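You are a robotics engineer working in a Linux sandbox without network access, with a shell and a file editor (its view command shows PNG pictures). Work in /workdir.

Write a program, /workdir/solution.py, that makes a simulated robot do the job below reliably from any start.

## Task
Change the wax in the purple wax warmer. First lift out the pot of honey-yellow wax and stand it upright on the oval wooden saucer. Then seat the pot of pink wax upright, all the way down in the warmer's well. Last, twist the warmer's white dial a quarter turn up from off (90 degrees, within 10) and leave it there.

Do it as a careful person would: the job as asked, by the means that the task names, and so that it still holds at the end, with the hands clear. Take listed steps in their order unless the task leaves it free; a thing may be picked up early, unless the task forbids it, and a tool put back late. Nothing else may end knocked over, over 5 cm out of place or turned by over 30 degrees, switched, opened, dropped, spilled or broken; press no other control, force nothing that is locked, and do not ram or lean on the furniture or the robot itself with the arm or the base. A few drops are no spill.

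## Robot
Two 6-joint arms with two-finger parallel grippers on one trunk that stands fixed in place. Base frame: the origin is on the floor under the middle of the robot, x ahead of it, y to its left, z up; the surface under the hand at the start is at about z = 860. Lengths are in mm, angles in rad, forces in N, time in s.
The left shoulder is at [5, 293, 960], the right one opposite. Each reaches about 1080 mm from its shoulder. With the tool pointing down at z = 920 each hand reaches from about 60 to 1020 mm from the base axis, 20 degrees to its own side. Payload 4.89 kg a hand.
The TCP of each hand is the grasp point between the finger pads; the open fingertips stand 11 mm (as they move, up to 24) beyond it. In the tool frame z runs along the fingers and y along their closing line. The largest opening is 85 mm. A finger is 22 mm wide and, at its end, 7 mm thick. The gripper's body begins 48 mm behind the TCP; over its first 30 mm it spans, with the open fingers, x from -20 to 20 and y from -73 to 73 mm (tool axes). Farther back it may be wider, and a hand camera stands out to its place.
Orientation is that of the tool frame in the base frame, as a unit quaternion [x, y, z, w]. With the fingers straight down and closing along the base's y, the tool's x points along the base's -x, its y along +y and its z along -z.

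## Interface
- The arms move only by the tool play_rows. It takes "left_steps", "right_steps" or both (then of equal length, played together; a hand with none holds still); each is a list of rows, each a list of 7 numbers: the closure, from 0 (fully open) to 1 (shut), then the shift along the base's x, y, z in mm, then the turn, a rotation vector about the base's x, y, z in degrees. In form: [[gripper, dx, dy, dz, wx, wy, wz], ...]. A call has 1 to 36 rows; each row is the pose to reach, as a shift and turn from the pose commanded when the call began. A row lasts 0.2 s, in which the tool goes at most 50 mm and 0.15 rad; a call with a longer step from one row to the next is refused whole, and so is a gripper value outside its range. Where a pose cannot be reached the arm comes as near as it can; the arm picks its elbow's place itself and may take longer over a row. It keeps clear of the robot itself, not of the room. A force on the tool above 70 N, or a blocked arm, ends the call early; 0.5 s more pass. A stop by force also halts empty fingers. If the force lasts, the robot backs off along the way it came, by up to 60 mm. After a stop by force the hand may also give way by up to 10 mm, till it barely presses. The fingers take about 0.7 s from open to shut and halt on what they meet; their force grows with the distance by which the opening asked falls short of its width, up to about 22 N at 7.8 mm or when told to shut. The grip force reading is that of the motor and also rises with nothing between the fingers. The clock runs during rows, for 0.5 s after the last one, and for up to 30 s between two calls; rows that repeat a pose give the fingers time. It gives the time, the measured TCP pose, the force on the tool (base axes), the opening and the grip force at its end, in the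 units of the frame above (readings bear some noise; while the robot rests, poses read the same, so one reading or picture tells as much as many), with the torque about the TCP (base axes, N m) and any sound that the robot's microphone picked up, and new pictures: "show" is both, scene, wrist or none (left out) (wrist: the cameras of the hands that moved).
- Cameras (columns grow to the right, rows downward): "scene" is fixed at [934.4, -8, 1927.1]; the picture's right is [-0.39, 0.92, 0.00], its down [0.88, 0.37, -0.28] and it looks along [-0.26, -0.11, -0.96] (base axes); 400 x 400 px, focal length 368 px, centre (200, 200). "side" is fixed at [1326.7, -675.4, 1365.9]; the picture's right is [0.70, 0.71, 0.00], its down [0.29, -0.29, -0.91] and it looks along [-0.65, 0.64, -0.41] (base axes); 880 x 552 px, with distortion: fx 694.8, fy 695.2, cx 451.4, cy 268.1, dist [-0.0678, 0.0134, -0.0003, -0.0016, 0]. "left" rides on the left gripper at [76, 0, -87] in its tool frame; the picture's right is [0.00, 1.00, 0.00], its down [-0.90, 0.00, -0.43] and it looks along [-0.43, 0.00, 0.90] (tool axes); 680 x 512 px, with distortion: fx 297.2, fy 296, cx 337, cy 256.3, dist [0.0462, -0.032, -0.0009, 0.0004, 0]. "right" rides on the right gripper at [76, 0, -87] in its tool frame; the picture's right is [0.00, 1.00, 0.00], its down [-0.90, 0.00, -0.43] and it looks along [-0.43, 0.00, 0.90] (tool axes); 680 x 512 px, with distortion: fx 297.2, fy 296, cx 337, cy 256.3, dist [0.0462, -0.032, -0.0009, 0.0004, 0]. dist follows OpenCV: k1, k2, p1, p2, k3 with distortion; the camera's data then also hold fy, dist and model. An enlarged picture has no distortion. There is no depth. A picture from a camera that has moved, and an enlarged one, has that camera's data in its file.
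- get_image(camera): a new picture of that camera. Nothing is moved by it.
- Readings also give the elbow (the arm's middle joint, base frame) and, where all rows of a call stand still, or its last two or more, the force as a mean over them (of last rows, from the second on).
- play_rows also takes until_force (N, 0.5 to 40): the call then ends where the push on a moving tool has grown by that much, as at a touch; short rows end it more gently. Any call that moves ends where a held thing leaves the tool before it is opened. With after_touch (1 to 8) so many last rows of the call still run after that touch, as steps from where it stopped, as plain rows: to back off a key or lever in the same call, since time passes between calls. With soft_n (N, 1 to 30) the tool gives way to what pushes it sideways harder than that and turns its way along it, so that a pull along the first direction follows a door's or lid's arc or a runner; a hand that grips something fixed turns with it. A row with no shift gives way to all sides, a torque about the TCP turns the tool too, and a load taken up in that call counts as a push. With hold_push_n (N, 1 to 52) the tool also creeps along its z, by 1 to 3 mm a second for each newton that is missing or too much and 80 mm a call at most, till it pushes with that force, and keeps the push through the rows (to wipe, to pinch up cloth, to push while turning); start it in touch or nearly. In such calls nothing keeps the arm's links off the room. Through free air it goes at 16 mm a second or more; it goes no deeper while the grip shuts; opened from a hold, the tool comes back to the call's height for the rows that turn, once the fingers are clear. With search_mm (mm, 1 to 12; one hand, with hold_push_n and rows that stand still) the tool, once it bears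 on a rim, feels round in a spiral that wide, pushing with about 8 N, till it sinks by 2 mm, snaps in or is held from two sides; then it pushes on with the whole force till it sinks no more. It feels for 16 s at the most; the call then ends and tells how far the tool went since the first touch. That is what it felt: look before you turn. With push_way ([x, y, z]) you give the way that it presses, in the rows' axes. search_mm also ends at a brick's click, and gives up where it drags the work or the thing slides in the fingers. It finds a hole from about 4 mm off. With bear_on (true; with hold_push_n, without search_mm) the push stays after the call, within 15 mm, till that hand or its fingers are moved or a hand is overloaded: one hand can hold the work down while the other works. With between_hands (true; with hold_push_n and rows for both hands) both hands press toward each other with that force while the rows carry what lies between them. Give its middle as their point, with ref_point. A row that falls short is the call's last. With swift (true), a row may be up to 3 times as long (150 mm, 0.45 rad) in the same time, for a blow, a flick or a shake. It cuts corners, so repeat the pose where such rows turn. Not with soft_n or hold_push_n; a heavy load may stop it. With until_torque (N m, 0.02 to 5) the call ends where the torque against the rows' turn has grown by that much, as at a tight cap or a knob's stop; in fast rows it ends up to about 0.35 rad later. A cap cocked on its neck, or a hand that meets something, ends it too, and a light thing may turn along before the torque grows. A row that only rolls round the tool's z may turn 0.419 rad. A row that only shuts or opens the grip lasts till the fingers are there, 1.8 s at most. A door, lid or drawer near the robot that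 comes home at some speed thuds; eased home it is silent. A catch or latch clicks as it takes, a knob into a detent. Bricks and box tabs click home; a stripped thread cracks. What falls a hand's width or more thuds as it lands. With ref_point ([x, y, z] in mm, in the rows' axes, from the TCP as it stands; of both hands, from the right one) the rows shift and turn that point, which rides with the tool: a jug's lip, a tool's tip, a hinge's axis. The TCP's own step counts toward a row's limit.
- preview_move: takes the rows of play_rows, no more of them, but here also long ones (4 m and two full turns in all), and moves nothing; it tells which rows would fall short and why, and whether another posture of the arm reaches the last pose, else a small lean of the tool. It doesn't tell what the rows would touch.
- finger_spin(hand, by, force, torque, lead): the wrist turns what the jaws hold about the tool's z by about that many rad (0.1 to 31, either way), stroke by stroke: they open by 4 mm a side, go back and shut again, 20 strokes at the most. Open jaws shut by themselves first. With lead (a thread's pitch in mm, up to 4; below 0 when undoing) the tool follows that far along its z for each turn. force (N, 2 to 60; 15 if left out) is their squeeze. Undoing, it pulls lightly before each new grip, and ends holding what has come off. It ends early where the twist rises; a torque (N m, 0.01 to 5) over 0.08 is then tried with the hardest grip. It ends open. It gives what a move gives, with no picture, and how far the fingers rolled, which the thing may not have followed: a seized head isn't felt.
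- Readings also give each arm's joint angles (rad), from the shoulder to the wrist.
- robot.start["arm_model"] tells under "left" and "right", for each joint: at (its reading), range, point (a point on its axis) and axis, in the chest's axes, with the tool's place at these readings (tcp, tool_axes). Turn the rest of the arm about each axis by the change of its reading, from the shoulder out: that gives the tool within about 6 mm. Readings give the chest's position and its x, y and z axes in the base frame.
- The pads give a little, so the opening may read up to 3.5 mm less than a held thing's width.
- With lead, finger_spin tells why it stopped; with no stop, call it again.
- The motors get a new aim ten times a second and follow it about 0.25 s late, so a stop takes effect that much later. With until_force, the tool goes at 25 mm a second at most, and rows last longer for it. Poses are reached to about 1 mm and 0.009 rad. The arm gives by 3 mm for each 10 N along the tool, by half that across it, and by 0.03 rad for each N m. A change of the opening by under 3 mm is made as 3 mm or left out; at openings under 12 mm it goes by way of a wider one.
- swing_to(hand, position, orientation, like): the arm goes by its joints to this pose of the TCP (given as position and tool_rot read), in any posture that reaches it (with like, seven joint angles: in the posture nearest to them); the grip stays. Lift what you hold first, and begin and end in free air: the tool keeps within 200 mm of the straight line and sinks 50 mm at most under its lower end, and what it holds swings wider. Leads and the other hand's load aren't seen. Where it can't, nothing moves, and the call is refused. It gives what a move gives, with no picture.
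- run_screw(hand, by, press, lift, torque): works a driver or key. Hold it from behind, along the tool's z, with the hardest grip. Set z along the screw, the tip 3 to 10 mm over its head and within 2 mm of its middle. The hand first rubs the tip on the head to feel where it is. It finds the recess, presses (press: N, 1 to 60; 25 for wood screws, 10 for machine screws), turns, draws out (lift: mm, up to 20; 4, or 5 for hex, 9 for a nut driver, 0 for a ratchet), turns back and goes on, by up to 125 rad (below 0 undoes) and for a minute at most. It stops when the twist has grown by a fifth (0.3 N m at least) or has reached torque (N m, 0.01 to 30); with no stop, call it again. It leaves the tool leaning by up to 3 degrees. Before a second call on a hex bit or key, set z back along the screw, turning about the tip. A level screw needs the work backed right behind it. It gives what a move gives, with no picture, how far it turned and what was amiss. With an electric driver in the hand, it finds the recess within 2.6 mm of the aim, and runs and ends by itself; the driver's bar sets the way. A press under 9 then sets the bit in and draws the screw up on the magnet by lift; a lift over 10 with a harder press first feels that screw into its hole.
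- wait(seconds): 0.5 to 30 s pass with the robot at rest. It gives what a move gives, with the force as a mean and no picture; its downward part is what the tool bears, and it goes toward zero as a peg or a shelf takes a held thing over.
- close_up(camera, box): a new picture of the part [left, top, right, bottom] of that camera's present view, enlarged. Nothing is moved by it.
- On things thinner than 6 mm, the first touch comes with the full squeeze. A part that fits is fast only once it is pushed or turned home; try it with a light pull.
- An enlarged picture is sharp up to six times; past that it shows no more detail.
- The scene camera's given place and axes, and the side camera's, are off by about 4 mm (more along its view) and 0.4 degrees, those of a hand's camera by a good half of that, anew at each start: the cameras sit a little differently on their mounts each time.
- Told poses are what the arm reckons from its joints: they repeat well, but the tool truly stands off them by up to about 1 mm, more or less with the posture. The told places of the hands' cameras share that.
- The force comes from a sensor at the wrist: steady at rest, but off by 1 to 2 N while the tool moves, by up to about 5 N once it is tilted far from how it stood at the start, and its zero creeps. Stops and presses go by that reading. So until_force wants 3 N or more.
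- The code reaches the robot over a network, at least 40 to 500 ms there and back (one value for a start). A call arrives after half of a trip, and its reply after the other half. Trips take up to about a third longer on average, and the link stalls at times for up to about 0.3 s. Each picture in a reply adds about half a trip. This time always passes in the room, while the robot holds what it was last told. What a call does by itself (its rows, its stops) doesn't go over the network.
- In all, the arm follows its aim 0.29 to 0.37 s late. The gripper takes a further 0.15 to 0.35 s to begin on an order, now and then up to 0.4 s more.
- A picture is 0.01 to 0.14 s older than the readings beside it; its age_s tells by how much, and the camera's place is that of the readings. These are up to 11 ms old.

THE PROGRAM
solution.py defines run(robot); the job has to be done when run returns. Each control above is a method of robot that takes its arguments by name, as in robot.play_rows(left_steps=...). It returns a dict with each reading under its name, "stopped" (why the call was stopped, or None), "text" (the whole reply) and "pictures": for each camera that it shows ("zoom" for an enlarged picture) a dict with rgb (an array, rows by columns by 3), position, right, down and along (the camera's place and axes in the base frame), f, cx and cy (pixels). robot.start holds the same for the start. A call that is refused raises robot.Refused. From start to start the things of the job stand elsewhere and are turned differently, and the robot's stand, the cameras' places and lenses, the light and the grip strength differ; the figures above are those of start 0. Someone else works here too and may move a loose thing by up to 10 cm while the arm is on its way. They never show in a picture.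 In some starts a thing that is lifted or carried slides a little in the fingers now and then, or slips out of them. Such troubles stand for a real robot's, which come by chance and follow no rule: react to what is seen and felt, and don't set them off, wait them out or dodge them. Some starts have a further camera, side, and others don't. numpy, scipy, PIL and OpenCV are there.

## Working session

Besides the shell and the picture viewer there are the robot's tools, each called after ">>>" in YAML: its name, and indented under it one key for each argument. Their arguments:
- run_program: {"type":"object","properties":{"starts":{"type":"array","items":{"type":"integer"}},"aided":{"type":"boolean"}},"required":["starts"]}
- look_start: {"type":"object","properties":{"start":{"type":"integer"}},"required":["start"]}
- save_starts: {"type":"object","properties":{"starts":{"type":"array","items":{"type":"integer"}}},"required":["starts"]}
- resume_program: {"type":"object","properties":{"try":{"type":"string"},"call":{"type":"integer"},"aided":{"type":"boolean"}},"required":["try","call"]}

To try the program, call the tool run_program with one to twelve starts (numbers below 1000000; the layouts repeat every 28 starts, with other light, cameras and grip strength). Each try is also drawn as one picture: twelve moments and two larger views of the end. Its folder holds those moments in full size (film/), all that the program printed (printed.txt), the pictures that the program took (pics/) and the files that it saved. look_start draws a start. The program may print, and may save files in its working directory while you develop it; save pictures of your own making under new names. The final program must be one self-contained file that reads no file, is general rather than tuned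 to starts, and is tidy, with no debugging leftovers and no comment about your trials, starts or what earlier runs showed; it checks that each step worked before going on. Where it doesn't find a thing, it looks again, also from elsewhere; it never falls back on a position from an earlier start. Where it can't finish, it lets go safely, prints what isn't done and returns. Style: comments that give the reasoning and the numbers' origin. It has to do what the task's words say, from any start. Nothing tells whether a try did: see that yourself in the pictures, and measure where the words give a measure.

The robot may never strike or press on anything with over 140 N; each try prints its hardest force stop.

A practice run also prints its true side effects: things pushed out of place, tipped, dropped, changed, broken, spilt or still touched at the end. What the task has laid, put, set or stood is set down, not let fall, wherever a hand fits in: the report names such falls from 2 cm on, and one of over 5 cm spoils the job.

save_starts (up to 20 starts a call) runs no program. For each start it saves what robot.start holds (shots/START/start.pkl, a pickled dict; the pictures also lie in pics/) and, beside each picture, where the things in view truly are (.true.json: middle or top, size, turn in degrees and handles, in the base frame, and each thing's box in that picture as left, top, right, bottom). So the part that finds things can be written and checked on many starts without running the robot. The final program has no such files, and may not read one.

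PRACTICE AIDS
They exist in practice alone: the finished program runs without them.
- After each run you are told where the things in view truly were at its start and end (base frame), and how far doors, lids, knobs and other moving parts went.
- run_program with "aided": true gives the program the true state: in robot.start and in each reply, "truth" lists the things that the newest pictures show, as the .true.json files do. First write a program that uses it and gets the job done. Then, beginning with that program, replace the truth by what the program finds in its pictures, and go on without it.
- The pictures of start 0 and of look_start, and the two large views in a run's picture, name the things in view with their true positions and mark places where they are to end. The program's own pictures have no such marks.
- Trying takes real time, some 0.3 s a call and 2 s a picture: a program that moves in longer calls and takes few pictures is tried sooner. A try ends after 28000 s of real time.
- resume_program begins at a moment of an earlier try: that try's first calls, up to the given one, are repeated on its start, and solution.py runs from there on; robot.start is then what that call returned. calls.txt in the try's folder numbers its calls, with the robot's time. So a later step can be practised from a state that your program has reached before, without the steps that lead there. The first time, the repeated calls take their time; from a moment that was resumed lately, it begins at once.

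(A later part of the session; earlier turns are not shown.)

>>> run_program:
  starts: [84,85,86,87,88,89,90,91,92,93,94,95]

```text
start 84: the program ran to its end; ended at 102 s after 55 calls; force stops 0; side effects: none; picture: runs/019_start84/film.png
truly, at the start (base frame, mm): honey wax pot middle [1032.0, -113.0, 948.0], turned -45.0 degrees; soap saucer middle [535.0, -203.0, 864.0], turned -60.0 degrees; rose wax pot middle [824.0, -316.0, 915.0], turned 71.0 degrees; wax warmer well top [1032.0, -113.0, 894.0], turned -45.0 degrees; wax warmer dial middle [966.0, -180.0, 898.0], turned to 0.0 degrees (shut 0.0, open 180.0); skin care fridge door middle [620.0, 138.0, 991.0], turned to 0.0 degrees (shut 0.0, open 110.0); jade face stone middle [535.0, 61.0, 864.0], turned -30.0 degrees; clay mask jar cap middle [601.0, -7.0, 902.0], turned -45.0 degrees; clay mask jar middle [601.0, -7.0, 882.0], turned -45.0 degrees; skin care fridge middle [704.0, 223.0, 995.0], turned -45.0 degrees; filling cup middle [728.0, -106.0, 903.0], turned -45.0 degrees
truly, at the end (base frame, mm): honey wax pot middle [536.0, -203.0, 924.0], turned -104.0 degrees; soap saucer middle [535.0, -203.0, 864.0], turned -60.0 degrees; rose wax pot middle [1032.0, -112.0, 949.0], turned 86.0 degrees; wax warmer well top [1032.0, -113.0, 894.0], turned -45.0 degrees; wax warmer dial middle [965.0, -180.0, 898.0], turned to 89.6 degrees (shut 0.0, open 180.0); skin care fridge door middle [620.0, 138.0, 991.0], turned to 0.0 degrees (shut 0.0, open 110.0); jade face stone middle [535.0, 61.0, 864.0], turned -30.0 degrees; clay mask jar cap middle [601.0, -7.0, 902.0], turned -45.0 degrees; clay mask jar middle [601.0, -7.0, 882.0], turned -45.0 degrees; skin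 care fridge middle [704.0, 223.0, 995.0], turned -45.0 degrees; filling cup middle [728.0, -106.0, 903.0], turned -45.0 degrees
truly, parts that move: wax warmer dial turns from 0 (shut) to 180 (open) degrees: 0 at the start, 0 to 89.6 on the way, 89.6 at the end; skin care fridge door turns from 0 (shut) to 110 (open) degrees: 0 at the start, 0 to 0 on the way, 0 at the end; facial steamer nozzle turns from -25 (shut) to 20 (open) degrees: 0.2 at the start, 0.2 to 0.2 on the way, 0.2 at the end; facial steamer switch turns from -11 (shut) to 11 (open) degrees: -11 at the start, -11 to -11 on the way, -11 at the end; make-up chest top drawer slides from 0 (shut) to 540 (open) mm: 0 at the start, 0 to 0 on the way, 0 at the end; make-up chest third drawer slides from 0 (shut) to 540 (open) mm: 0 at the start, 0 to 0 on the way, 0 at the end; night mask tube flip top turns from 0 (shut) to 150 (open) degrees: -0 at the start, -0 to -0 on the way, -0 at the end
Done: stand the pot of honey wax on the saucer.
Done: seat the pot of pink wax in the warmer.
Done: turn the dial a quarter turn up.
Done: leave both pots in their places, with the hands clear.

start 85: the program ran to its end; ended at 147 s after 82 calls; force stops 0; side effects: none; picture: runs/019_start85/film.png
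truly, at the start (base frame, mm): honey wax pot middle [997.0, -148.0, 948.0], turned -45.0 degrees; soap saucer middle [478.0, -296.0, 864.0], turned -123.0 degrees; rose wax pot middle [742.0, -406.0, 915.0], turned 57.0 degrees; wax warmer well top [997.0, -148.0, 894.0], turned -45.0 degrees; wax warmer dial middle [931.0, -215.0, 898.0], turned to 0.0 degrees (shut 0.0, open 180.0); skin care fridge door middle [584.0, 103.0, 991.0], turned to 0.0 degrees (shut 0.0, open 110.0); eye gel jar cap middle [636.0, 212.0, 1026.0], turned -45.0 degrees; jade face stone middle [500.0, 26.0, 864.0], turned -30.0 degrees; clay mask jar cap middle [566.0, -42.0, 902.0], turned -45.0 degrees; skin care fridge middle [668.0, 187.0, 995.0], turned -45.0 degrees; clay mask jar middle [566.0, -42.0, 882.0], turned -45.0 degrees; jewellery chest bottom drawer middle [743.0, 263.0, 1285.0], slid to 0.0 (shut 0.0, open 90.0); jewellery chest middle drawer middle [743.0, 263.0, 1327.0], slid to 0.0 (shut 0.0, open 90.0); jewellery chest top drawer middle [743.0, 263.0, 1369.0], slid to 0.0 (shut 0.0, open 90.0); jewellery chest middle [746.0, 265.0, 1335.0], turned -45.0 degrees
truly, at the end (base frame, mm): honey wax pot middle [478.0, -295.0, 924.0], turned -14.0 degrees; soap saucer middle [478.0, -296.0, 864.0], turned -123.0 degrees; rose wax pot middle [997.0, -149.0, 949.0], turned 101.0 degrees; wax warmer well top [997.0, -149.0, 894.0], turned -45.0 degrees; wax warmer dial middle [930.0, -215.0, 898.0], turned to 90.4 degrees (shut 0.0, open 180.0); skin care fridge door middle [584.0, 103.0, 991.0], turned to 0.0 degrees (shut 0.0, open 110.0); eye gel jar cap middle [636.0, 212.0, 1026.0], turned -45.0 degrees; jade face stone middle [500.0, 26.0, 864.0], turned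 -30.0 degrees; clay mask jar cap middle [566.0, -42.0, 902.0], turned -45.0 degrees; skin care fridge middle [668.0, 187.0, 995.0], turned -45.0 degrees; clay mask jar middle [566.0, -42.0, 882.0], turned -45.0 degrees; jewellery chest bottom drawer middle [743.0, 263.0, 1285.0], slid to 0.0 (shut 0.0, open 90.0); jewellery chest middle drawer middle [743.0, 263.0, 1327.0], slid to 0.0 (shut 0.0, open 90.0); jewellery chest top drawer middle [743.0, 263.0, 1369.0], slid to 0.0 (shut 0.0, open 90.0); jewellery chest middle [746.0, 265.0, 1335.0], turned -45.0 degrees
truly, parts that move: wax warmer dial turns from 0 (shut) to 180 (open) degrees: 0 at the start, 0 to 90.4 on the way, 90.4 at the end; skin care fridge door turns from 0 (shut) to 110 (open) degrees: 0 at the start, 0 to 0 on the way, 0 at the end; jewellery chest bottom drawer slides from 0 (shut) to 90 (open) mm: 0 at the start, 0 to 0 on the way, 0 at the end; jewellery chest middle drawer slides from 0 (shut) to 90 (open) mm: 0 at the start, 0 to 0 on the way, 0 at the end; jewellery chest top drawer slides from 0 (shut) to 90 (open) mm: 0 at the start, 0 to 0 on the way, 0 at the end; facial steamer nozzle turns from -25 (shut) to 20 (open) degrees: 0.2 at the start, 0.2 to 0.2 on the way, 0.2 at the end; facial steamer switch turns from -11 (shut) to 11 (open) degrees: -11 at the start, -11 to -11 on the way, -11 at the end; make-up chest top drawer slides from 0 (shut) to 540 (open) mm: 0 at the start, 0 to 0 on the way, 0 at the end
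Done: stand the pot of honey wax on the saucer.
Trying again: the pot of pink wax slipped out of the fingers.
Trying again: the pot of pink wax slipped out of the fingers.
Done: seat the pot of pink wax in the warmer.
Done: turn the dial a quarter turn up.
Done: leave both pots in their places, with the hands clear.

start 86: the program ran to its end; ended at 101 s after 56 calls; force stops 0; side effects: none; picture: runs/019_start86/film.png
truly, at the start (base frame, mm): honey wax pot middle [1068.0, -148.0, 948.0], turned -45.0 degrees; soap saucer middle [564.0, -279.0, 864.0], turned -153.0 degrees; rose wax pot middle [895.0, -223.0, 915.0], turned -150.0 degrees; wax warmer dial middle [1001.0, -215.0, 898.0], turned to 0.0 degrees (shut 0.0, open 180.0); skin care fridge door middle [655.0, 103.0, 991.0], turned to 0.0 degrees (shut 0.0, open 110.0); jade face stone middle [570.0, 26.0, 864.0], turned -30.0 degrees; clay mask jar cap middle [636.0, -42.0, 902.0], turned -45.0 degrees; clay mask jar middle [636.0, -42.0, 882.0], turned -45.0 degrees
truly, at the end (base frame, mm): honey wax pot middle [564.0, -281.0, 924.0], turned -74.0 degrees; soap saucer middle [564.0, -279.0, 864.0], turned -153.0 degrees; rose wax pot middle [1068.0, -150.0, 949.0], turned -105.0 degrees; wax warmer dial middle [1001.0, -216.0, 898.0], turned to 90.2 degrees (shut 0.0, open 180.0); skin care fridge door middle [655.0, 103.0, 991.0], turned to 0.0 degrees (shut 0.0, open 110.0); jade face stone middle [570.0, 26.0, 864.0], turned -30.0 degrees; clay mask jar cap middle [636.0, -42.0, 902.0], turned -45.0 degrees; clay mask jar middle [636.0, -42.0, 882.0], turned -45.0 degrees
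truly, parts that move: wax warmer dial turns from 0 (shut) to 180 (open) degrees: 0 at the start, 0 to 90.3 on the way, 90.2 at the end; skin care fridge door turns from 0 (shut) to 110 (open) degrees: 0 at the start, 0 to 0 on the way, 0 at the end; facial steamer nozzle turns from -25 (shut) to 20 (open) degrees: 0.2 at the start, 0.2 to 0.2 on the way, 0.2 at the end; facial steamer switch turns from -11 (shut) to 11 (open) degrees: -11 at the start, -11 to -11 on the way, -11 at the end; night mask tube flip top turns from 0 (shut) to 150 (open) degrees: -0 at the start, -0 to -0 on the way, -0 at the end; make-up chest top drawer slides from 0 (shut) to 540 (open) mm: 0 at the start, 0 to 0 on the way, 0 at the end; make-up chest third drawer slides from 0 (shut) to 540 (open) mm: 0 at the start, 0 to 0 on the way, 0 at the end
Done: stand the pot of honey wax on the saucer.
Done: seat the pot of pink wax in the warmer.
Done: turn the dial a quarter turn up.
Done: leave both pots in their places, with the hands clear.

start 87: the program ran to its end; ended at 6 s after 6 calls; force stops 0; side effects: none; picture: runs/019_start87/film.png
truly, at the start (base frame, mm): honey wax pot middle [1032.0, -184.0, 948.0], turned -45.0 degrees; soap saucer middle [759.0, -396.0, 864.0], turned 151.0 degrees; rose wax pot middle [831.0, -269.0, 915.0], turned 39.0 degrees; wax warmer dial middle [966.0, -250.0, 898.0], turned to 0.0 degrees (shut 0.0, open 180.0); skin care fridge door middle [620.0, 67.0, 991.0], turned to 0.0 degrees (shut 0.0, open 110.0); jade face stone middle [535.0, -10.0, 864.0], turned -30.0 degrees; skin care fridge middle [704.0, 152.0, 995.0], turned -45.0 degrees; clay mask jar cap middle [601.0, -78.0, 902.0], turned -45.0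 degrees; clay mask jar middle [601.0, -78.0, 882.0], turned -45.0 degrees; jewellery chest bottom drawer middle [779.0, 227.0, 1285.0], slid to 0.0 (shut 0.0, open 90.0); jewellery chest middle drawer middle [779.0, 227.0, 1327.0], slid to 0.0 (shut 0.0, open 90.0); filling cup middle [728.0, -177.0, 903.0], turned -45.0 degrees
truly, at the end (base frame, mm): honey wax pot middle [1032.0, -184.0, 948.0], turned -45.0 degrees; soap saucer middle [759.0, -396.0, 864.0], turned 151.0 degrees; rose wax pot middle [831.0, -269.0, 915.0], turned 39.0 degrees; wax warmer dial middle [966.0, -250.0, 898.0], turned to 0.0 degrees (shut 0.0, open 180.0); skin care fridge door middle [620.0, 67.0, 991.0], turned to 0.0 degrees (shut 0.0, open 110.0); jade face stone middle [535.0, -10.0, 864.0], turned -30.0 degrees; skin care fridge middle [704.0, 152.0, 995.0], turned -45.0 degrees; clay mask jar cap middle [601.0, -78.0, 902.0], turned -45.0 degrees; clay mask jar middle [601.0, -78.0, 882.0], turned -45.0 degrees; jewellery chest bottom drawer middle [779.0, 227.0, 1285.0], slid to 0.0 (shut 0.0, open 90.0); jewellery chest middle drawer middle [779.0, 227.0, 1327.0], slid to 0.0 (shut 0.0, open 90.0)
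truly, parts that move: wax warmer dial turns from 0 (shut) to 180 (open) degrees: 0 at the start, 0 to 0 on the way, 0 at the end; skin care fridge door turns from 0 (shut) to 110 (open) degrees: 0 at the start, 0 to 0 on the way, 0 at the end; jewellery chest bottom drawer slides from 0 (shut) to 90 (open) mm: 0 at the start, 0 to 0 on the way, 0 at the end; jewellery chest middle drawer slides from 0 (shut) to 90 (open) mm: 0 at the start, 0 to 0 on the way, 0 at the end
Giving up: there is no room to move the pot of honey wax.
Not done: stand the pot of honey wax on the saucer.
Not done: seat the pot of pink wax in the warmer.
Not done: turn the dial a quarter turn up.
Not done: leave both pots in their places, with the hands clear.

start 88: the program ran to its end; ended at 100 s after 55 calls; force stops 0; side effects: none; picture: runs/019_start88/film.png
truly, at the start (base frame, mm): honey wax pot middle [1068.0, -148.0, 948.0], turned -45.0 degrees; soap saucer middle [523.0, -271.0, 864.0], turned 73.0 degrees; rose wax pot middle [885.0, -257.0, 915.0], turned 119.0 degrees; wax warmer well top [1068.0, -148.0, 894.0], turned -45.0 degrees; wax warmer dial middle [1001.0, -215.0, 898.0], turned to 0.0 degrees (shut 0.0, open 180.0); skin care fridge door middle [655.0, 103.0, 991.0], turned to 0.0 degrees (shut 0.0, open 110.0); jade face stone middle [570.0, 26.0, 864.0], turned -30.0 degrees; clay mask jar cap middle [636.0, -42.0, 902.0], turned -45.0 degrees; clay mask jar middle [636.0, -42.0, 882.0], turned -45.0 degrees; skin care fridge middle [739.0, 187.0, 995.0], turned -45.0 degrees
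truly, at the end (base frame, mm): honey wax pot middle [524.0, -271.0, 924.0], turned -73.0 degrees; soap saucer middle [523.0, -271.0, 864.0], turned 73.0 degrees; rose wax pot middle [1069.0, -147.0, 949.0], turned 118.0 degrees; wax warmer well top [1067.0, -149.0, 894.0], turned -45.0 degrees; wax warmer dial middle [1000.0, -215.0, 898.0], turned to 90.9 degrees (shut 0.0, open 180.0); skin care fridge door middle [655.0, 103.0, 991.0], turned to 0.0 degrees (shut 0.0, open 110.0); jade face stone middle [570.0, 26.0, 864.0], turned -30.0 degrees; clay mask jar cap middle [636.0, -42.0, 902.0], turned -45.0 degrees; clay mask jar middle [636.0, -42.0, 882.0], turned -45.0 degrees; skin care fridge middle [739.0, 187.0, 995.0], turned -45.0 degrees
truly, parts that move: wax warmer dial turns from 0 (shut) to 180 (open) degrees: 0 at the start, 0 to 90.9 on the way, 90.9 at the end; skin care fridge door turns from 0 (shut) to 110 (open) degrees: 0 at the start, 0 to 0 on the way, 0 at the end; facial steamer nozzle turns from -25 (shut) to 20 (open) degrees: 0.2 at the start, 0.2 to 0.2 on the way, 0.2 at the end; facial steamer switch turns from -11 (shut) to 11 (open) degrees: -11 at the start, -11 to -11 on the way, -11 at the end; make-up chest top drawer slides from 0 (shut) to 540 (open) mm: 0 at the start, 0 to 0 on the way, 0 at the end
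Done: stand the pot of honey wax on the saucer.
Done: seat the pot of pink wax in the warmer.
Done: turn the dial a quarter turn up.
Done: leave both pots in their places, with the hands clear.

start 89: the program ran to its end; ended at 109 s after 55 calls; force stops 0; side effects: none; picture: runs/019_start89/film.png
truly, at the start (base frame, mm): honey wax pot middle [1032.0, -113.0, 948.0], turned -45.0 degrees; soap saucer middle [654.0, -340.0, 864.0], turned 109.0 degrees; rose wax pot middle [841.0, -174.0, 915.0], turned -49.0 degrees; wax warmer well top [1032.0, -113.0, 894.0], turned -45.0 degrees; wax warmer dial middle [966.0, -180.0, 898.0], turned to 0.0 degrees (shut 0.0, open 180.0); skin care fridge door middle [620.0, 138.0, 991.0], turned to 0.0 degrees (shut 0.0, open 110.0); eye gel jar middle [672.0, 247.0, 1010.0], turned -45.0 degrees; jade face stone middle [535.0, 61.0, 864.0], turned -30.0 degrees; clay mask jar cap middle [601.0, -7.0, 902.0], turned -45.0 degrees; skin care fridge middle [704.0, 223.0, 995.0], turned -45.0 degrees; clay mask jar middle [601.0, -7.0, 882.0], turned -45.0 degrees; jewellery chest bottom drawer middle [779.0, 298.0, 1285.0], slid to 0.0 (shut 0.0, open 90.0); jewellery chest middle drawer middle [779.0, 298.0, 1327.0], slid to 0.0 (shut 0.0, open 90.0); jewellery chest middle [781.0, 301.0, 1335.0], turned -45.0 degrees; jewellery chest top drawer middle [779.0, 298.0, 1369.0], slid to 0.0 (shut 0.0, open 90.0); facial steamer nozzle middle [821.0, -13.0, 1044.0], turned to 0.2 degrees (shut -25.0, open 20.0)
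truly, at the end (base frame, mm): honey wax pot middle [655.0, -339.0, 924.0], turned -44.0 degrees; soap saucer middle [654.0, -340.0, 864.0], turned 109.0 degrees; rose wax pot middle [1032.0, -113.0, 949.0], turned -64.0 degrees; wax warmer well top [1031.0, -113.0, 894.0], turned -45.0 degrees; wax warmer dial middle [965.0, -180.0, 898.0], turned to 90.2 degrees (shut 0.0, open 180.0); skin care fridge door middle [620.0, 138.0, 991.0], turned to 0.0 degrees (shut 0.0, open 110.0); eye gel jar middle [672.0, 247.0, 1010.0], turned -45.0 degrees; jade face stone middle [535.0, 61.0, 864.0], turned -30.0 degrees; clay mask jar cap middle [601.0, -7.0, 902.0], turned -45.0 degrees; skin care fridge middle [704.0, 223.0, 995.0], turned -45.0 degrees; clay mask jar middle [601.0, -7.0, 882.0], turned -45.0 degrees; jewellery chest bottom drawer middle [779.0, 298.0, 1285.0], slid to 0.0 (shut 0.0, open 90.0); jewellery chest middle drawer middle [779.0, 298.0, 1327.0], slid to 0.0 (shut 0.0, open 90.0); jewellery chest middle [781.0, 301.0, 1335.0], turned -45.0 degrees; jewellery chest top drawer middle [779.0, 298.0, 1369.0], slid to 0.0 (shut 0.0, open 90.0); facial steamer nozzle middle [821.0, -13.0, 1044.0], turned to 0.2 degrees (shut -25.0, open 20.0)
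truly, parts that move: wax warmer dial turns from 0 (shut) to 180 (open) degrees: 0 at the start, 0 to 90.2 on the way, 90.2 at the end; skin care fridge door turns from 0 (shut) to 110 (open) degrees: 0 at the start, 0 to 0 on the way, 0 at the end; jewellery chest bottom drawer slides from 0 (shut) to 90 (open) mm: 0 at the start, 0 to 0 on the way, 0 at the end; jewellery chest middle drawer slides from 0 (shut) to 90 (open) mm: 0 at the start, 0 to 0 on the way, 0 at the end; jewellery chest top drawer slides from 0 (shut) to 90 (open) mm: 0 at the start, 0 to 0 on the way, 0 at the end; facial steamer nozzle turns from -25 (shut) to 20 (open) degrees: 0.2 at the start, 0.2 to 0.2 on the way, 0.2 at the end; facial steamer switch turns from -11 (shut) to 11 (open) degrees: -11 at the start, -11 to -11 on the way, -11 at the end
Done: stand the pot of honey wax on the saucer.
Done: seat the pot of pink wax in the warmer.
Done: turn the dial a quarter turn up.
Done: leave both pots in their places, with the hands clear.

start 90: the program ran to its end; ended at 126 s after 55 calls; force stops 0; side effects: none; picture: runs/019_start90/film.png
truly, at the start (base frame, mm): honey wax pot middle [1032.0, -113.0, 948.0], turned -45.0 degrees; soap saucer middle [628.0, -279.0, 864.0], turned 178.0 degrees; rose wax pot middle [791.0, -441.0, 915.0], turned -19.0 degrees; wax warmer well top [1032.0, -113.0, 894.0], turned -45.0 degrees; wax warmer dial middle [966.0, -180.0, 898.0], turned to 0.0 degrees (shut 0.0, open 180.0); skin care fridge door middle [620.0, 138.0, 991.0], turned to 0.0 degrees (shut 0.0, open 110.0); clay mask jar cap middle [601.0, -7.0, 902.0], turned -45.0 degrees; jade face stone middle [535.0, 61.0, 864.0], turned -30.0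 degrees; clay mask jar middle [601.0, -7.0, 882.0], turned -45.0 degrees; skin care fridge middle [704.0, 223.0, 995.0], turned -45.0 degrees; facial steamer nozzle middle [821.0, -13.0, 1044.0], turned to 0.2 degrees (shut -25.0, open 20.0); jewellery chest bottom drawer middle [779.0, 298.0, 1285.0], slid to 0.0 (shut 0.0, open 90.0); jewellery chest middle drawer middle [779.0, 298.0, 1327.0], slid to 0.0 (shut 0.0, open 90.0); jewellery chest middle [781.0, 301.0, 1335.0], turned -45.0 degrees; jewellery chest top drawer middle [779.0, 298.0, 1369.0], slid to 0.0 (shut 0.0, open 90.0); filling cup middle [728.0, -106.0, 903.0], turned -45.0 degrees
truly, at the end (base frame, mm): honey wax pot middle [628.0, -279.0, 924.0], turned -44.0 degrees; soap saucer middle [628.0, -279.0, 864.0], turned 178.0 degrees; rose wax pot middle [1031.0, -115.0, 949.0], turned -49.0 degrees; wax warmer well top [1031.0, -113.0, 894.0], turned -45.0 degrees; wax warmer dial middle [965.0, -180.0, 898.0], turned to 89.9 degrees (shut 0.0, open 180.0); skin care fridge door middle [620.0, 138.0, 991.0], turned to 0.0 degrees (shut 0.0, open 110.0); clay mask jar cap middle [601.0, -7.0, 902.0], turned -45.0 degrees; jade face stone middle [535.0, 61.0, 864.0], turned -30.0 degrees; clay mask jar middle [601.0, -7.0, 882.0], turned -45.0 degrees; skin care fridge middle [704.0, 223.0, 995.0], turned -45.0 degrees; facial steamer nozzle middle [821.0, -13.0, 1044.0], turned to 0.2 degrees (shut -25.0, open 20.0); jewellery chest bottom drawer middle [779.0, 298.0, 1285.0], slid to 0.0 (shut 0.0, open 90.0); jewellery chest middle drawer middle [779.0, 298.0, 1327.0], slid to 0.0 (shut 0.0, open 90.0); jewellery chest middle [781.0, 301.0, 1335.0], turned -45.0 degrees; jewellery chest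 top drawer middle [779.0, 298.0, 1369.0], slid to 0.0 (shut 0.0, open 90.0); filling cup middle [728.0, -106.0, 903.0], turned -45.0 degrees
truly, parts that move: wax warmer dial turns from 0 (shut) to 180 (open) degrees: 0 at the start, 0 to 89.9 on the way, 89.9 at the end; skin care fridge door turns from 0 (shut) to 110 (open) degrees: 0 at the start, 0 to 0 on the way, 0 at the end; facial steamer nozzle turns from -25 (shut) to 20 (open) degrees: 0.2 at the start, 0.2 to 0.2 on the way, 0.2 at the end; jewellery chest bottom drawer slides from 0 (shut) to 90 (open) mm: 0 at the start, 0 to 0 on the way, 0 at the end; jewellery chest middle drawer slides from 0 (shut) to 90 (open) mm: 0 at the start, 0 to 0 on the way, 0 at the end; jewellery chest top drawer slides from 0 (shut) to 90 (open) mm: 0 at the start, 0 to 0 on the way, 0 at the end; facial steamer switch turns from -11 (shut) to 11 (open) degrees: -11 at the start, -11 to -11 on the way, -11 at the end
Done: stand the pot of honey wax on the saucer.
Done: seat the pot of pink wax in the warmer.
Done: turn the dial a quarter turn up.
Done: leave both pots in their places, with the hands clear.

start 91: the program ran to its end; ended at 113 s after 54 calls; force stops 0; side effects: none; picture: runs/019_start91/film.png
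truly, at the start (base frame, mm): honey wax pot middle [1032.0, -113.0, 948.0], turned -45.0 degrees; soap saucer middle [631.0, -212.0, 864.0], turned -85.0 degrees; rose wax pot middle [883.0, -203.0, 915.0], turned -105.0 degrees; wax warmer well top [1032.0, -113.0, 894.0], turned -45.0 degrees; wax warmer dial middle [966.0, -180.0, 898.0], turned to 0.0 degrees (shut 0.0, open 180.0); skin care fridge door middle [620.0, 138.0, 991.0], turned to 0.0 degrees (shut 0.0, open 110.0); clay mask jar cap middle [601.0, -7.0, 902.0], turned -45.0 degrees; jade face stone middle [535.0, 61.0, 864.0], turned -30.0 degrees; clay mask jar middle [601.0, -7.0, 882.0], turned -45.0 degrees; skin care fridge middle [704.0, 223.0, 995.0], turned -45.0 degrees; facial steamer nozzle middle [821.0, -13.0, 1044.0], turned to 0.2 degrees (shut -25.0, open 20.0); filling cup middle [728.0, -106.0, 903.0], turned -45.0 degrees; jewellery chest bottom drawer middle [779.0, 298.0, 1285.0], slid to 0.0 (shut 0.0, open 90.0); jewellery chest middle drawer middle [779.0, 298.0, 1327.0], slid to 0.0 (shut 0.0, open 90.0); facial steamer switch middle [798.0, 9.0, 902.0], turned to -11.0 degrees (shut -11.0, open 11.0); jewellery chest middle [781.0, 301.0, 1335.0], turned -45.0 degrees
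truly, at the end (base frame, mm): honey wax pot middle [632.0, -212.0, 924.0], turned -44.0 degrees; soap saucer middle [631.0, -212.0, 864.0], turned -85.0 degrees; rose wax pot middle [1032.0, -113.0, 949.0], turned -75.0 degrees; wax warmer well top [1032.0, -113.0, 894.0], turned -45.0 degrees; wax warmer dial middle [965.0, -180.0, 898.0], turned to 91.4 degrees (shut 0.0, open 180.0); skin care fridge door middle [620.0, 138.0, 991.0], turned to 0.0 degrees (shut 0.0, open 110.0); clay mask jar cap middle [601.0, -7.0, 902.0], turned -45.0 degrees; jade face stone middle [535.0, 61.0, 864.0], turned -30.0 degrees; clay mask jar middle [601.0, -7.0, 882.0], turned -45.0 degrees; skin care fridge middle [704.0, 223.0, 995.0], turned -45.0 degrees; facial steamer nozzle middle [821.0, -13.0, 1044.0], turned to 0.2 degrees (shut -25.0, open 20.0); filling cup middle [728.0, -106.0, 903.0], turned -45.0 degrees; jewellery chest bottom drawer middle [779.0, 298.0, 1285.0], slid to 0.0 (shut 0.0, open 90.0); jewellery chest middle drawer middle [779.0, 298.0, 1327.0], slid to 0.0 (shut 0.0, open 90.0); facial steamer switch middle [798.0, 9.0, 902.0], turned to -11.0 degrees (shut -11.0, open 11.0); jewellery chest middle [781.0, 301.0, 1335.0], turned -45.0 degrees
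truly, parts that move: wax warmer dial turns from 0 (shut) to 180 (open) degrees: 0 at the start, 0 to 91.4 on the way, 91.4 at the end; skin care fridge door turns from 0 (shut) to 110 (open) degrees: 0 at the start, 0 to 0 on the way, 0 at the end; facial steamer nozzle turns from -25 (shut) to 20 (open) degrees: 0.2 at the start, 0.2 to 0.2 on the way, 0.2 at the end; jewellery chest bottom drawer slides from 0 (shut) to 90 (open) mm: 0 at the start, 0 to 0 on the way, 0 at the end; jewellery chest middle drawer slides from 0 (shut) to 90 (open) mm: 0 at the start, 0 to 0 on the way, 0 at the end; facial steamer switch turns from -11 (shut) to 11 (open) degrees: -11 at the start, -11 to -11 on the way, -11 at the end
Done: stand the pot of honey wax on the saucer.
Done: seat the pot of pink wax in the warmer.
Done: turn the dial a quarter turn up.
Done: leave both pots in their places, with the hands clear.

start 92: the program ran to its end; ended at 105 s after 55 calls; force stops 0; side effects: none; picture: runs/019_start92/film.png
truly, at the start (base frame, mm): honey wax pot middle [1068.0, -148.0, 948.0], turned -45.0 degrees; soap saucer middle [511.0, -285.0, 864.0], turned -66.0 degrees; rose wax pot middle [906.0, -344.0, 915.0], turned -52.0 degrees; wax warmer well top [1068.0, -148.0, 894.0], turned -45.0 degrees; wax warmer dial middle [1001.0, -215.0, 898.0], turned to 0.0 degrees (shut 0.0, open 180.0); skin care fridge door middle [655.0, 103.0, 991.0], turned to 0.0 degrees (shut 0.0, open 110.0); jade face stone middle [570.0, 26.0, 864.0], turned -30.0 degrees; clay mask jar cap middle [636.0, -42.0, 902.0], turned -45.0 degrees; clay mask jar middle [636.0, -42.0, 882.0], turned -45.0 degrees; skin care fridge middle [739.0, 187.0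, 995.0], turned -45.0 degrees; facial steamer nozzle middle [857.0, -49.0, 1044.0], turned to 0.2 degrees (shut -25.0, open 20.0); jewellery chest bottom drawer middle [814.0, 263.0, 1285.0], slid to 0.0 (shut 0.0, open 90.0); jewellery chest middle drawer middle [814.0, 263.0, 1327.0], slid to 0.0 (shut 0.0, open 90.0); filling cup middle [764.0, -141.0, 903.0], turned -45.0 degrees; jewellery chest middle [817.0, 265.0, 1335.0], turned -45.0 degrees
truly, at the end (base frame, mm): honey wax pot middle [511.0, -286.0, 924.0], turned -88.0 degrees; soap saucer middle [511.0, -285.0, 864.0], turned -66.0 degrees; rose wax pot middle [1067.0, -150.0, 949.0], turned -52.0 degrees; wax warmer well top [1067.0, -149.0, 894.0], turned -45.0 degrees; wax warmer dial middle [1000.0, -215.0, 898.0], turned to 90.0 degrees (shut 0.0, open 180.0); skin care fridge door middle [655.0, 103.0, 991.0], turned to 0.0 degrees (shut 0.0, open 110.0); jade face stone middle [570.0, 26.0, 864.0], turned -30.0 degrees; clay mask jar cap middle [636.0, -42.0, 902.0], turned -45.0 degrees; clay mask jar middle [636.0, -42.0, 882.0], turned -45.0 degrees; skin care fridge middle [739.0, 187.0, 995.0], turned -45.0 degrees; facial steamer nozzle middle [857.0, -49.0, 1044.0], turned to 0.2 degrees (shut -25.0, open 20.0); jewellery chest bottom drawer middle [814.0, 263.0, 1285.0], slid to 0.0 (shut 0.0, open 90.0); jewellery chest middle drawer middle [814.0, 263.0, 1327.0], slid to 0.0 (shut 0.0, open 90.0); filling cup middle [764.0, -141.0, 903.0], turned -45.0 degrees; jewellery chest middle [817.0, 265.0, 1335.0], turned -45.0 degrees
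truly, parts that move: wax warmer dial turns from 0 (shut) to 180 (open) degrees: 0 at the start, 0 to 90 on the way, 90 at the end; skin care fridge door turns from 0 (shut) to 110 (open) degrees: 0 at the start, 0 to 0 on the way, 0 at the end; facial steamer nozzle turns from -25 (shut) to 20 (open) degrees: 0.2 at the start, 0.2 to 0.2 on the way, 0.2 at the end; jewellery chest bottom drawer slides from 0 (shut) to 90 (open) mm: 0 at the start, 0 to 0 on the way, 0 at the end; jewellery chest middle drawer slides from 0 (shut) to 90 (open) mm: 0 at the start, 0 to 0 on the way, 0 at the end; facial steamer switch turns from -11 (shut) to 11 (open) degrees: -11 at the start, -11 to -11 on the way, -11 at the end; make-up chest top drawer slides from 0 (shut) to 540 (open) mm: 0 at the start, 0 to 0 on the way, 0 at the end
Done: stand the pot of honey wax on the saucer.
Done: seat the pot of pink wax in the warmer.
Done: turn the dial a quarter turn up.
Done: leave both pots in their places, with the hands clear.

start 93: the program ran to its end; ended at 113 s after 56 calls; force stops 0; side effects: none; picture: runs/019_start93/film.png
truly, at the start (base frame, mm): honey wax pot middle [997.0, -148.0, 948.0], turned -45.0 degrees; soap saucer middle [656.0, -447.0, 864.0], turned 99.0 degrees; rose wax pot middle [809.0, -352.0, 915.0], turned 90.0 degrees; wax warmer well top [997.0, -148.0, 894.0], turned -45.0 degrees; wax warmer dial middle [931.0, -215.0, 898.0], turned to 0.0 degrees (shut 0.0, open 180.0); skin care fridge door middle [584.0, 103.0, 991.0], turned to 0.0 degrees (shut 0.0, open 110.0); clay mask jar cap middle [566.0, -42.0, 902.0], turned -45.0 degrees; jade face stone middle [500.0, 26.0, 864.0], turned -30.0 degrees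; serum bottle middle [693.0, 156.0, 1030.0], turned -45.0 degrees; eye gel jar middle [636.0, 212.0, 1010.0], turned -45.0 degrees; clay mask jar middle [566.0, -42.0, 882.0], turned -45.0 degrees; skin care fridge middle [668.0, 187.0, 995.0], turned -45.0 degrees; facial steamer nozzle middle [786.0, -49.0, 1044.0], turned to 0.2 degrees (shut -25.0, open 20.0); filling cup middle [693.0, -141.0, 903.0], turned -45.0 degrees; facial steamer switch middle [763.0, -26.0, 902.0], turned to -11.0 degrees (shut -11.0, open 11.0); facial steamer middle [841.0, 7.0, 935.0], turned -45.0 degrees
truly, at the end (base frame, mm): honey wax pot middle [656.0, -446.0, 924.0], turned -44.0 degrees; soap saucer middle [656.0, -447.0, 864.0], turned 99.0 degrees; rose wax pot middle [997.0, -147.0, 948.0], turned 105.0 degrees; wax warmer well top [996.0, -149.0, 894.0], turned -45.0 degrees; wax warmer dial middle [930.0, -215.0, 898.0], turned to 90.0 degrees (shut 0.0, open 180.0); skin care fridge door middle [584.0, 103.0, 991.0], turned to 0.0 degrees (shut 0.0, open 110.0); clay mask jar cap middle [566.0, -42.0, 902.0], turned -45.0 degrees; jade face stone middle [500.0, 26.0, 864.0], turned -30.0 degrees; serum bottle middle [693.0, 156.0, 1030.0], turned -45.0 degrees; eye gel jar middle [636.0, 212.0, 1010.0], turned -45.0 degrees; clay mask jar middle [566.0, -42.0, 882.0], turned -45.0 degrees; skin care fridge middle [668.0, 187.0, 995.0], turned -45.0 degrees; facial steamer nozzle middle [786.0, -49.0, 1044.0], turned to 0.2 degrees (shut -25.0, open 20.0); filling cup middle [693.0, -141.0, 903.0], turned -45.0 degrees; facial steamer switch middle [763.0, -26.0, 902.0], turned to -11.0 degrees (shut -11.0, open 11.0); facial steamer middle [841.0, 7.0, 935.0],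 turned -45.0 degrees
truly, parts that move: wax warmer dial turns from 0 (shut) to 180 (open) degrees: 0 at the start, 0 to 90 on the way, 90 at the end; skin care fridge door turns from 0 (shut) to 110 (open) degrees: 0 at the start, 0 to 0 on the way, 0 at the end; facial steamer nozzle turns from -25 (shut) to 20 (open) degrees: 0.2 at the start, 0.2 to 0.2 on the way, 0.2 at the end; facial steamer switch turns from -11 (shut) to 11 (open) degrees: -11 at the start, -11 to -11 on the way, -11 at the end
Done: stand the pot of honey wax on the saucer.
Done: seat the pot of pink wax in the warmer.
Done: turn the dial a quarter turn up.
Done: leave both pots in their places, with the hands clear.

start 94: the program ran to its end; ended at 122 s after 63 calls; force stops 0; side effects: cold serum tipped; cold serum was pushed out of place; picture: runs/019_start94/film.png
truly, at the start (base frame, mm): honey wax pot middle [810.0, 700.0, 948.0], turned 0.0 degrees; soap saucer middle [469.0, 323.0, 864.0], turned 99.0 degrees; rose wax pot middle [811.0, 274.0, 915.0], turned 114.0 degrees; wax warmer well top [810.0, 700.0, 894.0], turned 0.0 degrees; wax warmer dial middle [810.0, 606.0, 898.0], turned to 0.0 degrees (shut 0.0, open 180.0); jewellery chest bottom drawer middle [340.0, 811.0, 1285.0], slid to 0.0 (shut 0.0, open 90.0); eye gel jar cap middle [300.0, 700.0, 1026.0], turned 0.0 degrees; jewellery chest middle drawer middle [340.0, 811.0, 1327.0], slid to 0.0 (shut 0.0, open 90.0); jewellery chest middle [340.0, 815.0, 1335.0], turned 0.0 degrees; eye gel jar middle [300.0, 700.0, 1010.0], turned 0.0 degrees; jewellery chest top drawer middle [340.0, 811.0, 1369.0], slid to 0.0 (shut 0.0, open 90.0); serum bottle middle [380.0, 700.0, 1030.0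], turned 0.0 degrees; skin care fridge door middle [341.0, 586.0, 991.0], turned to 0.0 degrees (shut 0.0, open 110.0); skin care fridge middle [340.0, 705.0, 995.0], turned 0.0 degrees; bathroom light switch middle [110.0, 887.0, 1270.0], turned to 4.0 degrees (shut -4.0, open 4.0); face wash bottle middle [495.0, 794.0, 1342.0], turned -1.0 degrees
truly, at the end (base frame, mm): honey wax pot middle [469.0, 324.0, 924.0], turned 16.0 degrees; soap saucer middle [469.0, 323.0, 864.0], turned 99.0 degrees; rose wax pot middle [809.0, 699.0, 949.0], turned -172.0 degrees; wax warmer well top [810.0, 699.0, 894.0], turned 0.0 degrees; wax warmer dial middle [809.0, 604.0, 898.0], turned to 89.4 degrees (shut 0.0, open 180.0); jewellery chest bottom drawer middle [340.0, 811.0, 1285.0], slid to 0.0 (shut 0.0, open 90.0); eye gel jar cap middle [306.0, 688.0, 1026.0], turned 5.0 degrees; jewellery chest middle drawer middle [340.0, 811.0, 1327.0], slid to 0.0 (shut 0.0, open 90.0); jewellery chest middle [340.0, 815.0, 1335.0], turned 0.0 degrees; eye gel jar middle [306.0, 688.0, 1010.0], turned 5.0 degrees; jewellery chest top drawer middle [340.0, 811.0, 1369.0], slid to 0.0 (shut 0.0, open 90.0); skin care fridge door middle [325.0, 580.0, 991.0], turned to 0.0 degrees (shut 0.0, open 110.0); skin care fridge middle [333.0, 699.0, 995.0], turned -4.0 degrees; serum bottle middle [365.0, 700.0, 1006.0], turned 22.0 degrees; bathroom light switch middle [110.0, 887.0, 1270.0], turned to 4.0 degrees (shut -4.0, open 4.0); face wash bottle middle [495.0, 794.0, 1342.0], turned -1.0 degrees
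truly, parts that move: wax warmer dial turns from 0 (shut) to 180 (open) degrees: 0 at the start, 0 to 89.4 on the way, 89.4 at the end; jewellery chest bottom drawer slides from 0 (shut) to 90 (open) mm: 0 at the start, 0 to 0 on the way, 0 at the end; jewellery chest middle drawer slides from 0 (shut) to 90 (open) mm: 0 at the start, 0 to 0 on the way, 0 at the end; jewellery chest top drawer slides from 0 (shut) to 90 (open) mm: 0 at the start, 0 to 0 on the way, 0 at the end; skin care fridge door turns from 0 (shut) to 110 (open) degrees: 0 at the start, 0 to 0 on the way, 0 at the end; bathroom light switch turns from -4 (shut) to 4 (open) degrees: 4 at the start, 4 to 4 on the way, 4 at the end; facial steamer nozzle turns from -25 (shut) to 20 (open) degrees: 0.2 at the start, 0.2 to 0.2 on the way, 0.2 at the end; nail lamp start button slides from 0 (shut) to 4 (open) mm: -0 at the start, -0 to -0 on the way, -0 at the end
Done: stand the pot of honey wax on the saucer.
Done: seat the pot of pink wax in the warmer.
Done: turn the dial a quarter turn up.
Done: leave both pots in their places, with the hands clear.

start 95: the program ran to its end; ended at 100 s after 55 calls; force stops 0; side effects: none; picture: runs/019_start95/film.png
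truly, at the start (base frame, mm): honey wax pot middle [1032.0, -113.0, 948.0], turned -45.0 degrees; soap saucer middle [776.0, -450.0, 864.0], turned 146.0 degrees; rose wax pot middle [649.0, -187.0, 915.0], turned 121.0 degrees; wax warmer well top [1032.0, -113.0, 894.0], turned -45.0 degrees; wax warmer dial middle [966.0, -180.0, 898.0], turned to 0.0 degrees (shut 0.0, open 180.0); skin care fridge door middle [620.0, 138.0, 991.0], turned to 0.0 degrees (shut 0.0, open 110.0); jade face stone middle [535.0, 61.0, 864.0], turned -30.0 degrees; clay mask jar cap middle [601.0, -7.0, 902.0], turned -45.0 degrees; clay mask jar middle [601.0, -7.0, 882.0], turned -45.0 degrees; eye gel jar middle [672.0, 247.0, 1010.0], turned -45.0 degrees; skin care fridge middle [704.0, 223.0, 995.0], turned -45.0 degrees
truly, at the end (base frame, mm): honey wax pot middle [778.0, -449.0, 923.0], turned -43.0 degrees; soap saucer middle [776.0, -450.0, 864.0], turned 146.0 degrees; rose wax pot middle [1033.0, -114.0, 949.0], turned 124.0 degrees; wax warmer well top [1032.0, -114.0, 894.0], turned -44.0 degrees; wax warmer dial middle [967.0, -182.0, 898.0], turned to 89.9 degrees (shut 0.0, open 180.0); skin care fridge door middle [620.0, 138.0, 991.0], turned to 0.0 degrees (shut 0.0, open 110.0); jade face stone middle [535.0, 61.0, 864.0], turned -30.0 degrees; clay mask jar cap middle [601.0, -7.0, 902.0], turned -45.0 degrees; clay mask jar middle [601.0, -7.0, 882.0], turned -45.0 degrees; eye gel jar middle [672.0, 247.0, 1010.0], turned -45.0 degrees; skin care fridge middle [704.0, 223.0, 995.0], turned -45.0 degrees
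truly, parts that move: wax warmer dial turns from 0 (shut) to 180 (open) degrees: 0 at the start, 0 to 89.9 on the way, 89.9 at the end; skin care fridge door turns from 0 (shut) to 110 (open) degrees: 0 at the start, 0 to 0 on the way, 0 at the end; facial steamer nozzle turns from -25 (shut) to 20 (open) degrees: 0.2 at the start, 0.2 to 0.2 on the way, 0.2 at the end; facial steamer switch turns from -11 (shut) to 11 (open) degrees: -11 at the start, -11 to -11 on the way, -11 at the end; make-up chest top drawer slides from 0 (shut) to 540 (open) mm: 0 at the start, 0 to 0 on the way, 0 at the end; night mask tube flip top turns from 0 (shut) to 150 (open) degrees: -0 at the start, -0 to -0 on the way, -0 at the end
Done: stand the pot of honey wax on the saucer.
Done: seat the pot of pink wax in the warmer.
Done: turn the dial a quarter turn up.
Done: leave both pots in their places, with the hands clear.
```

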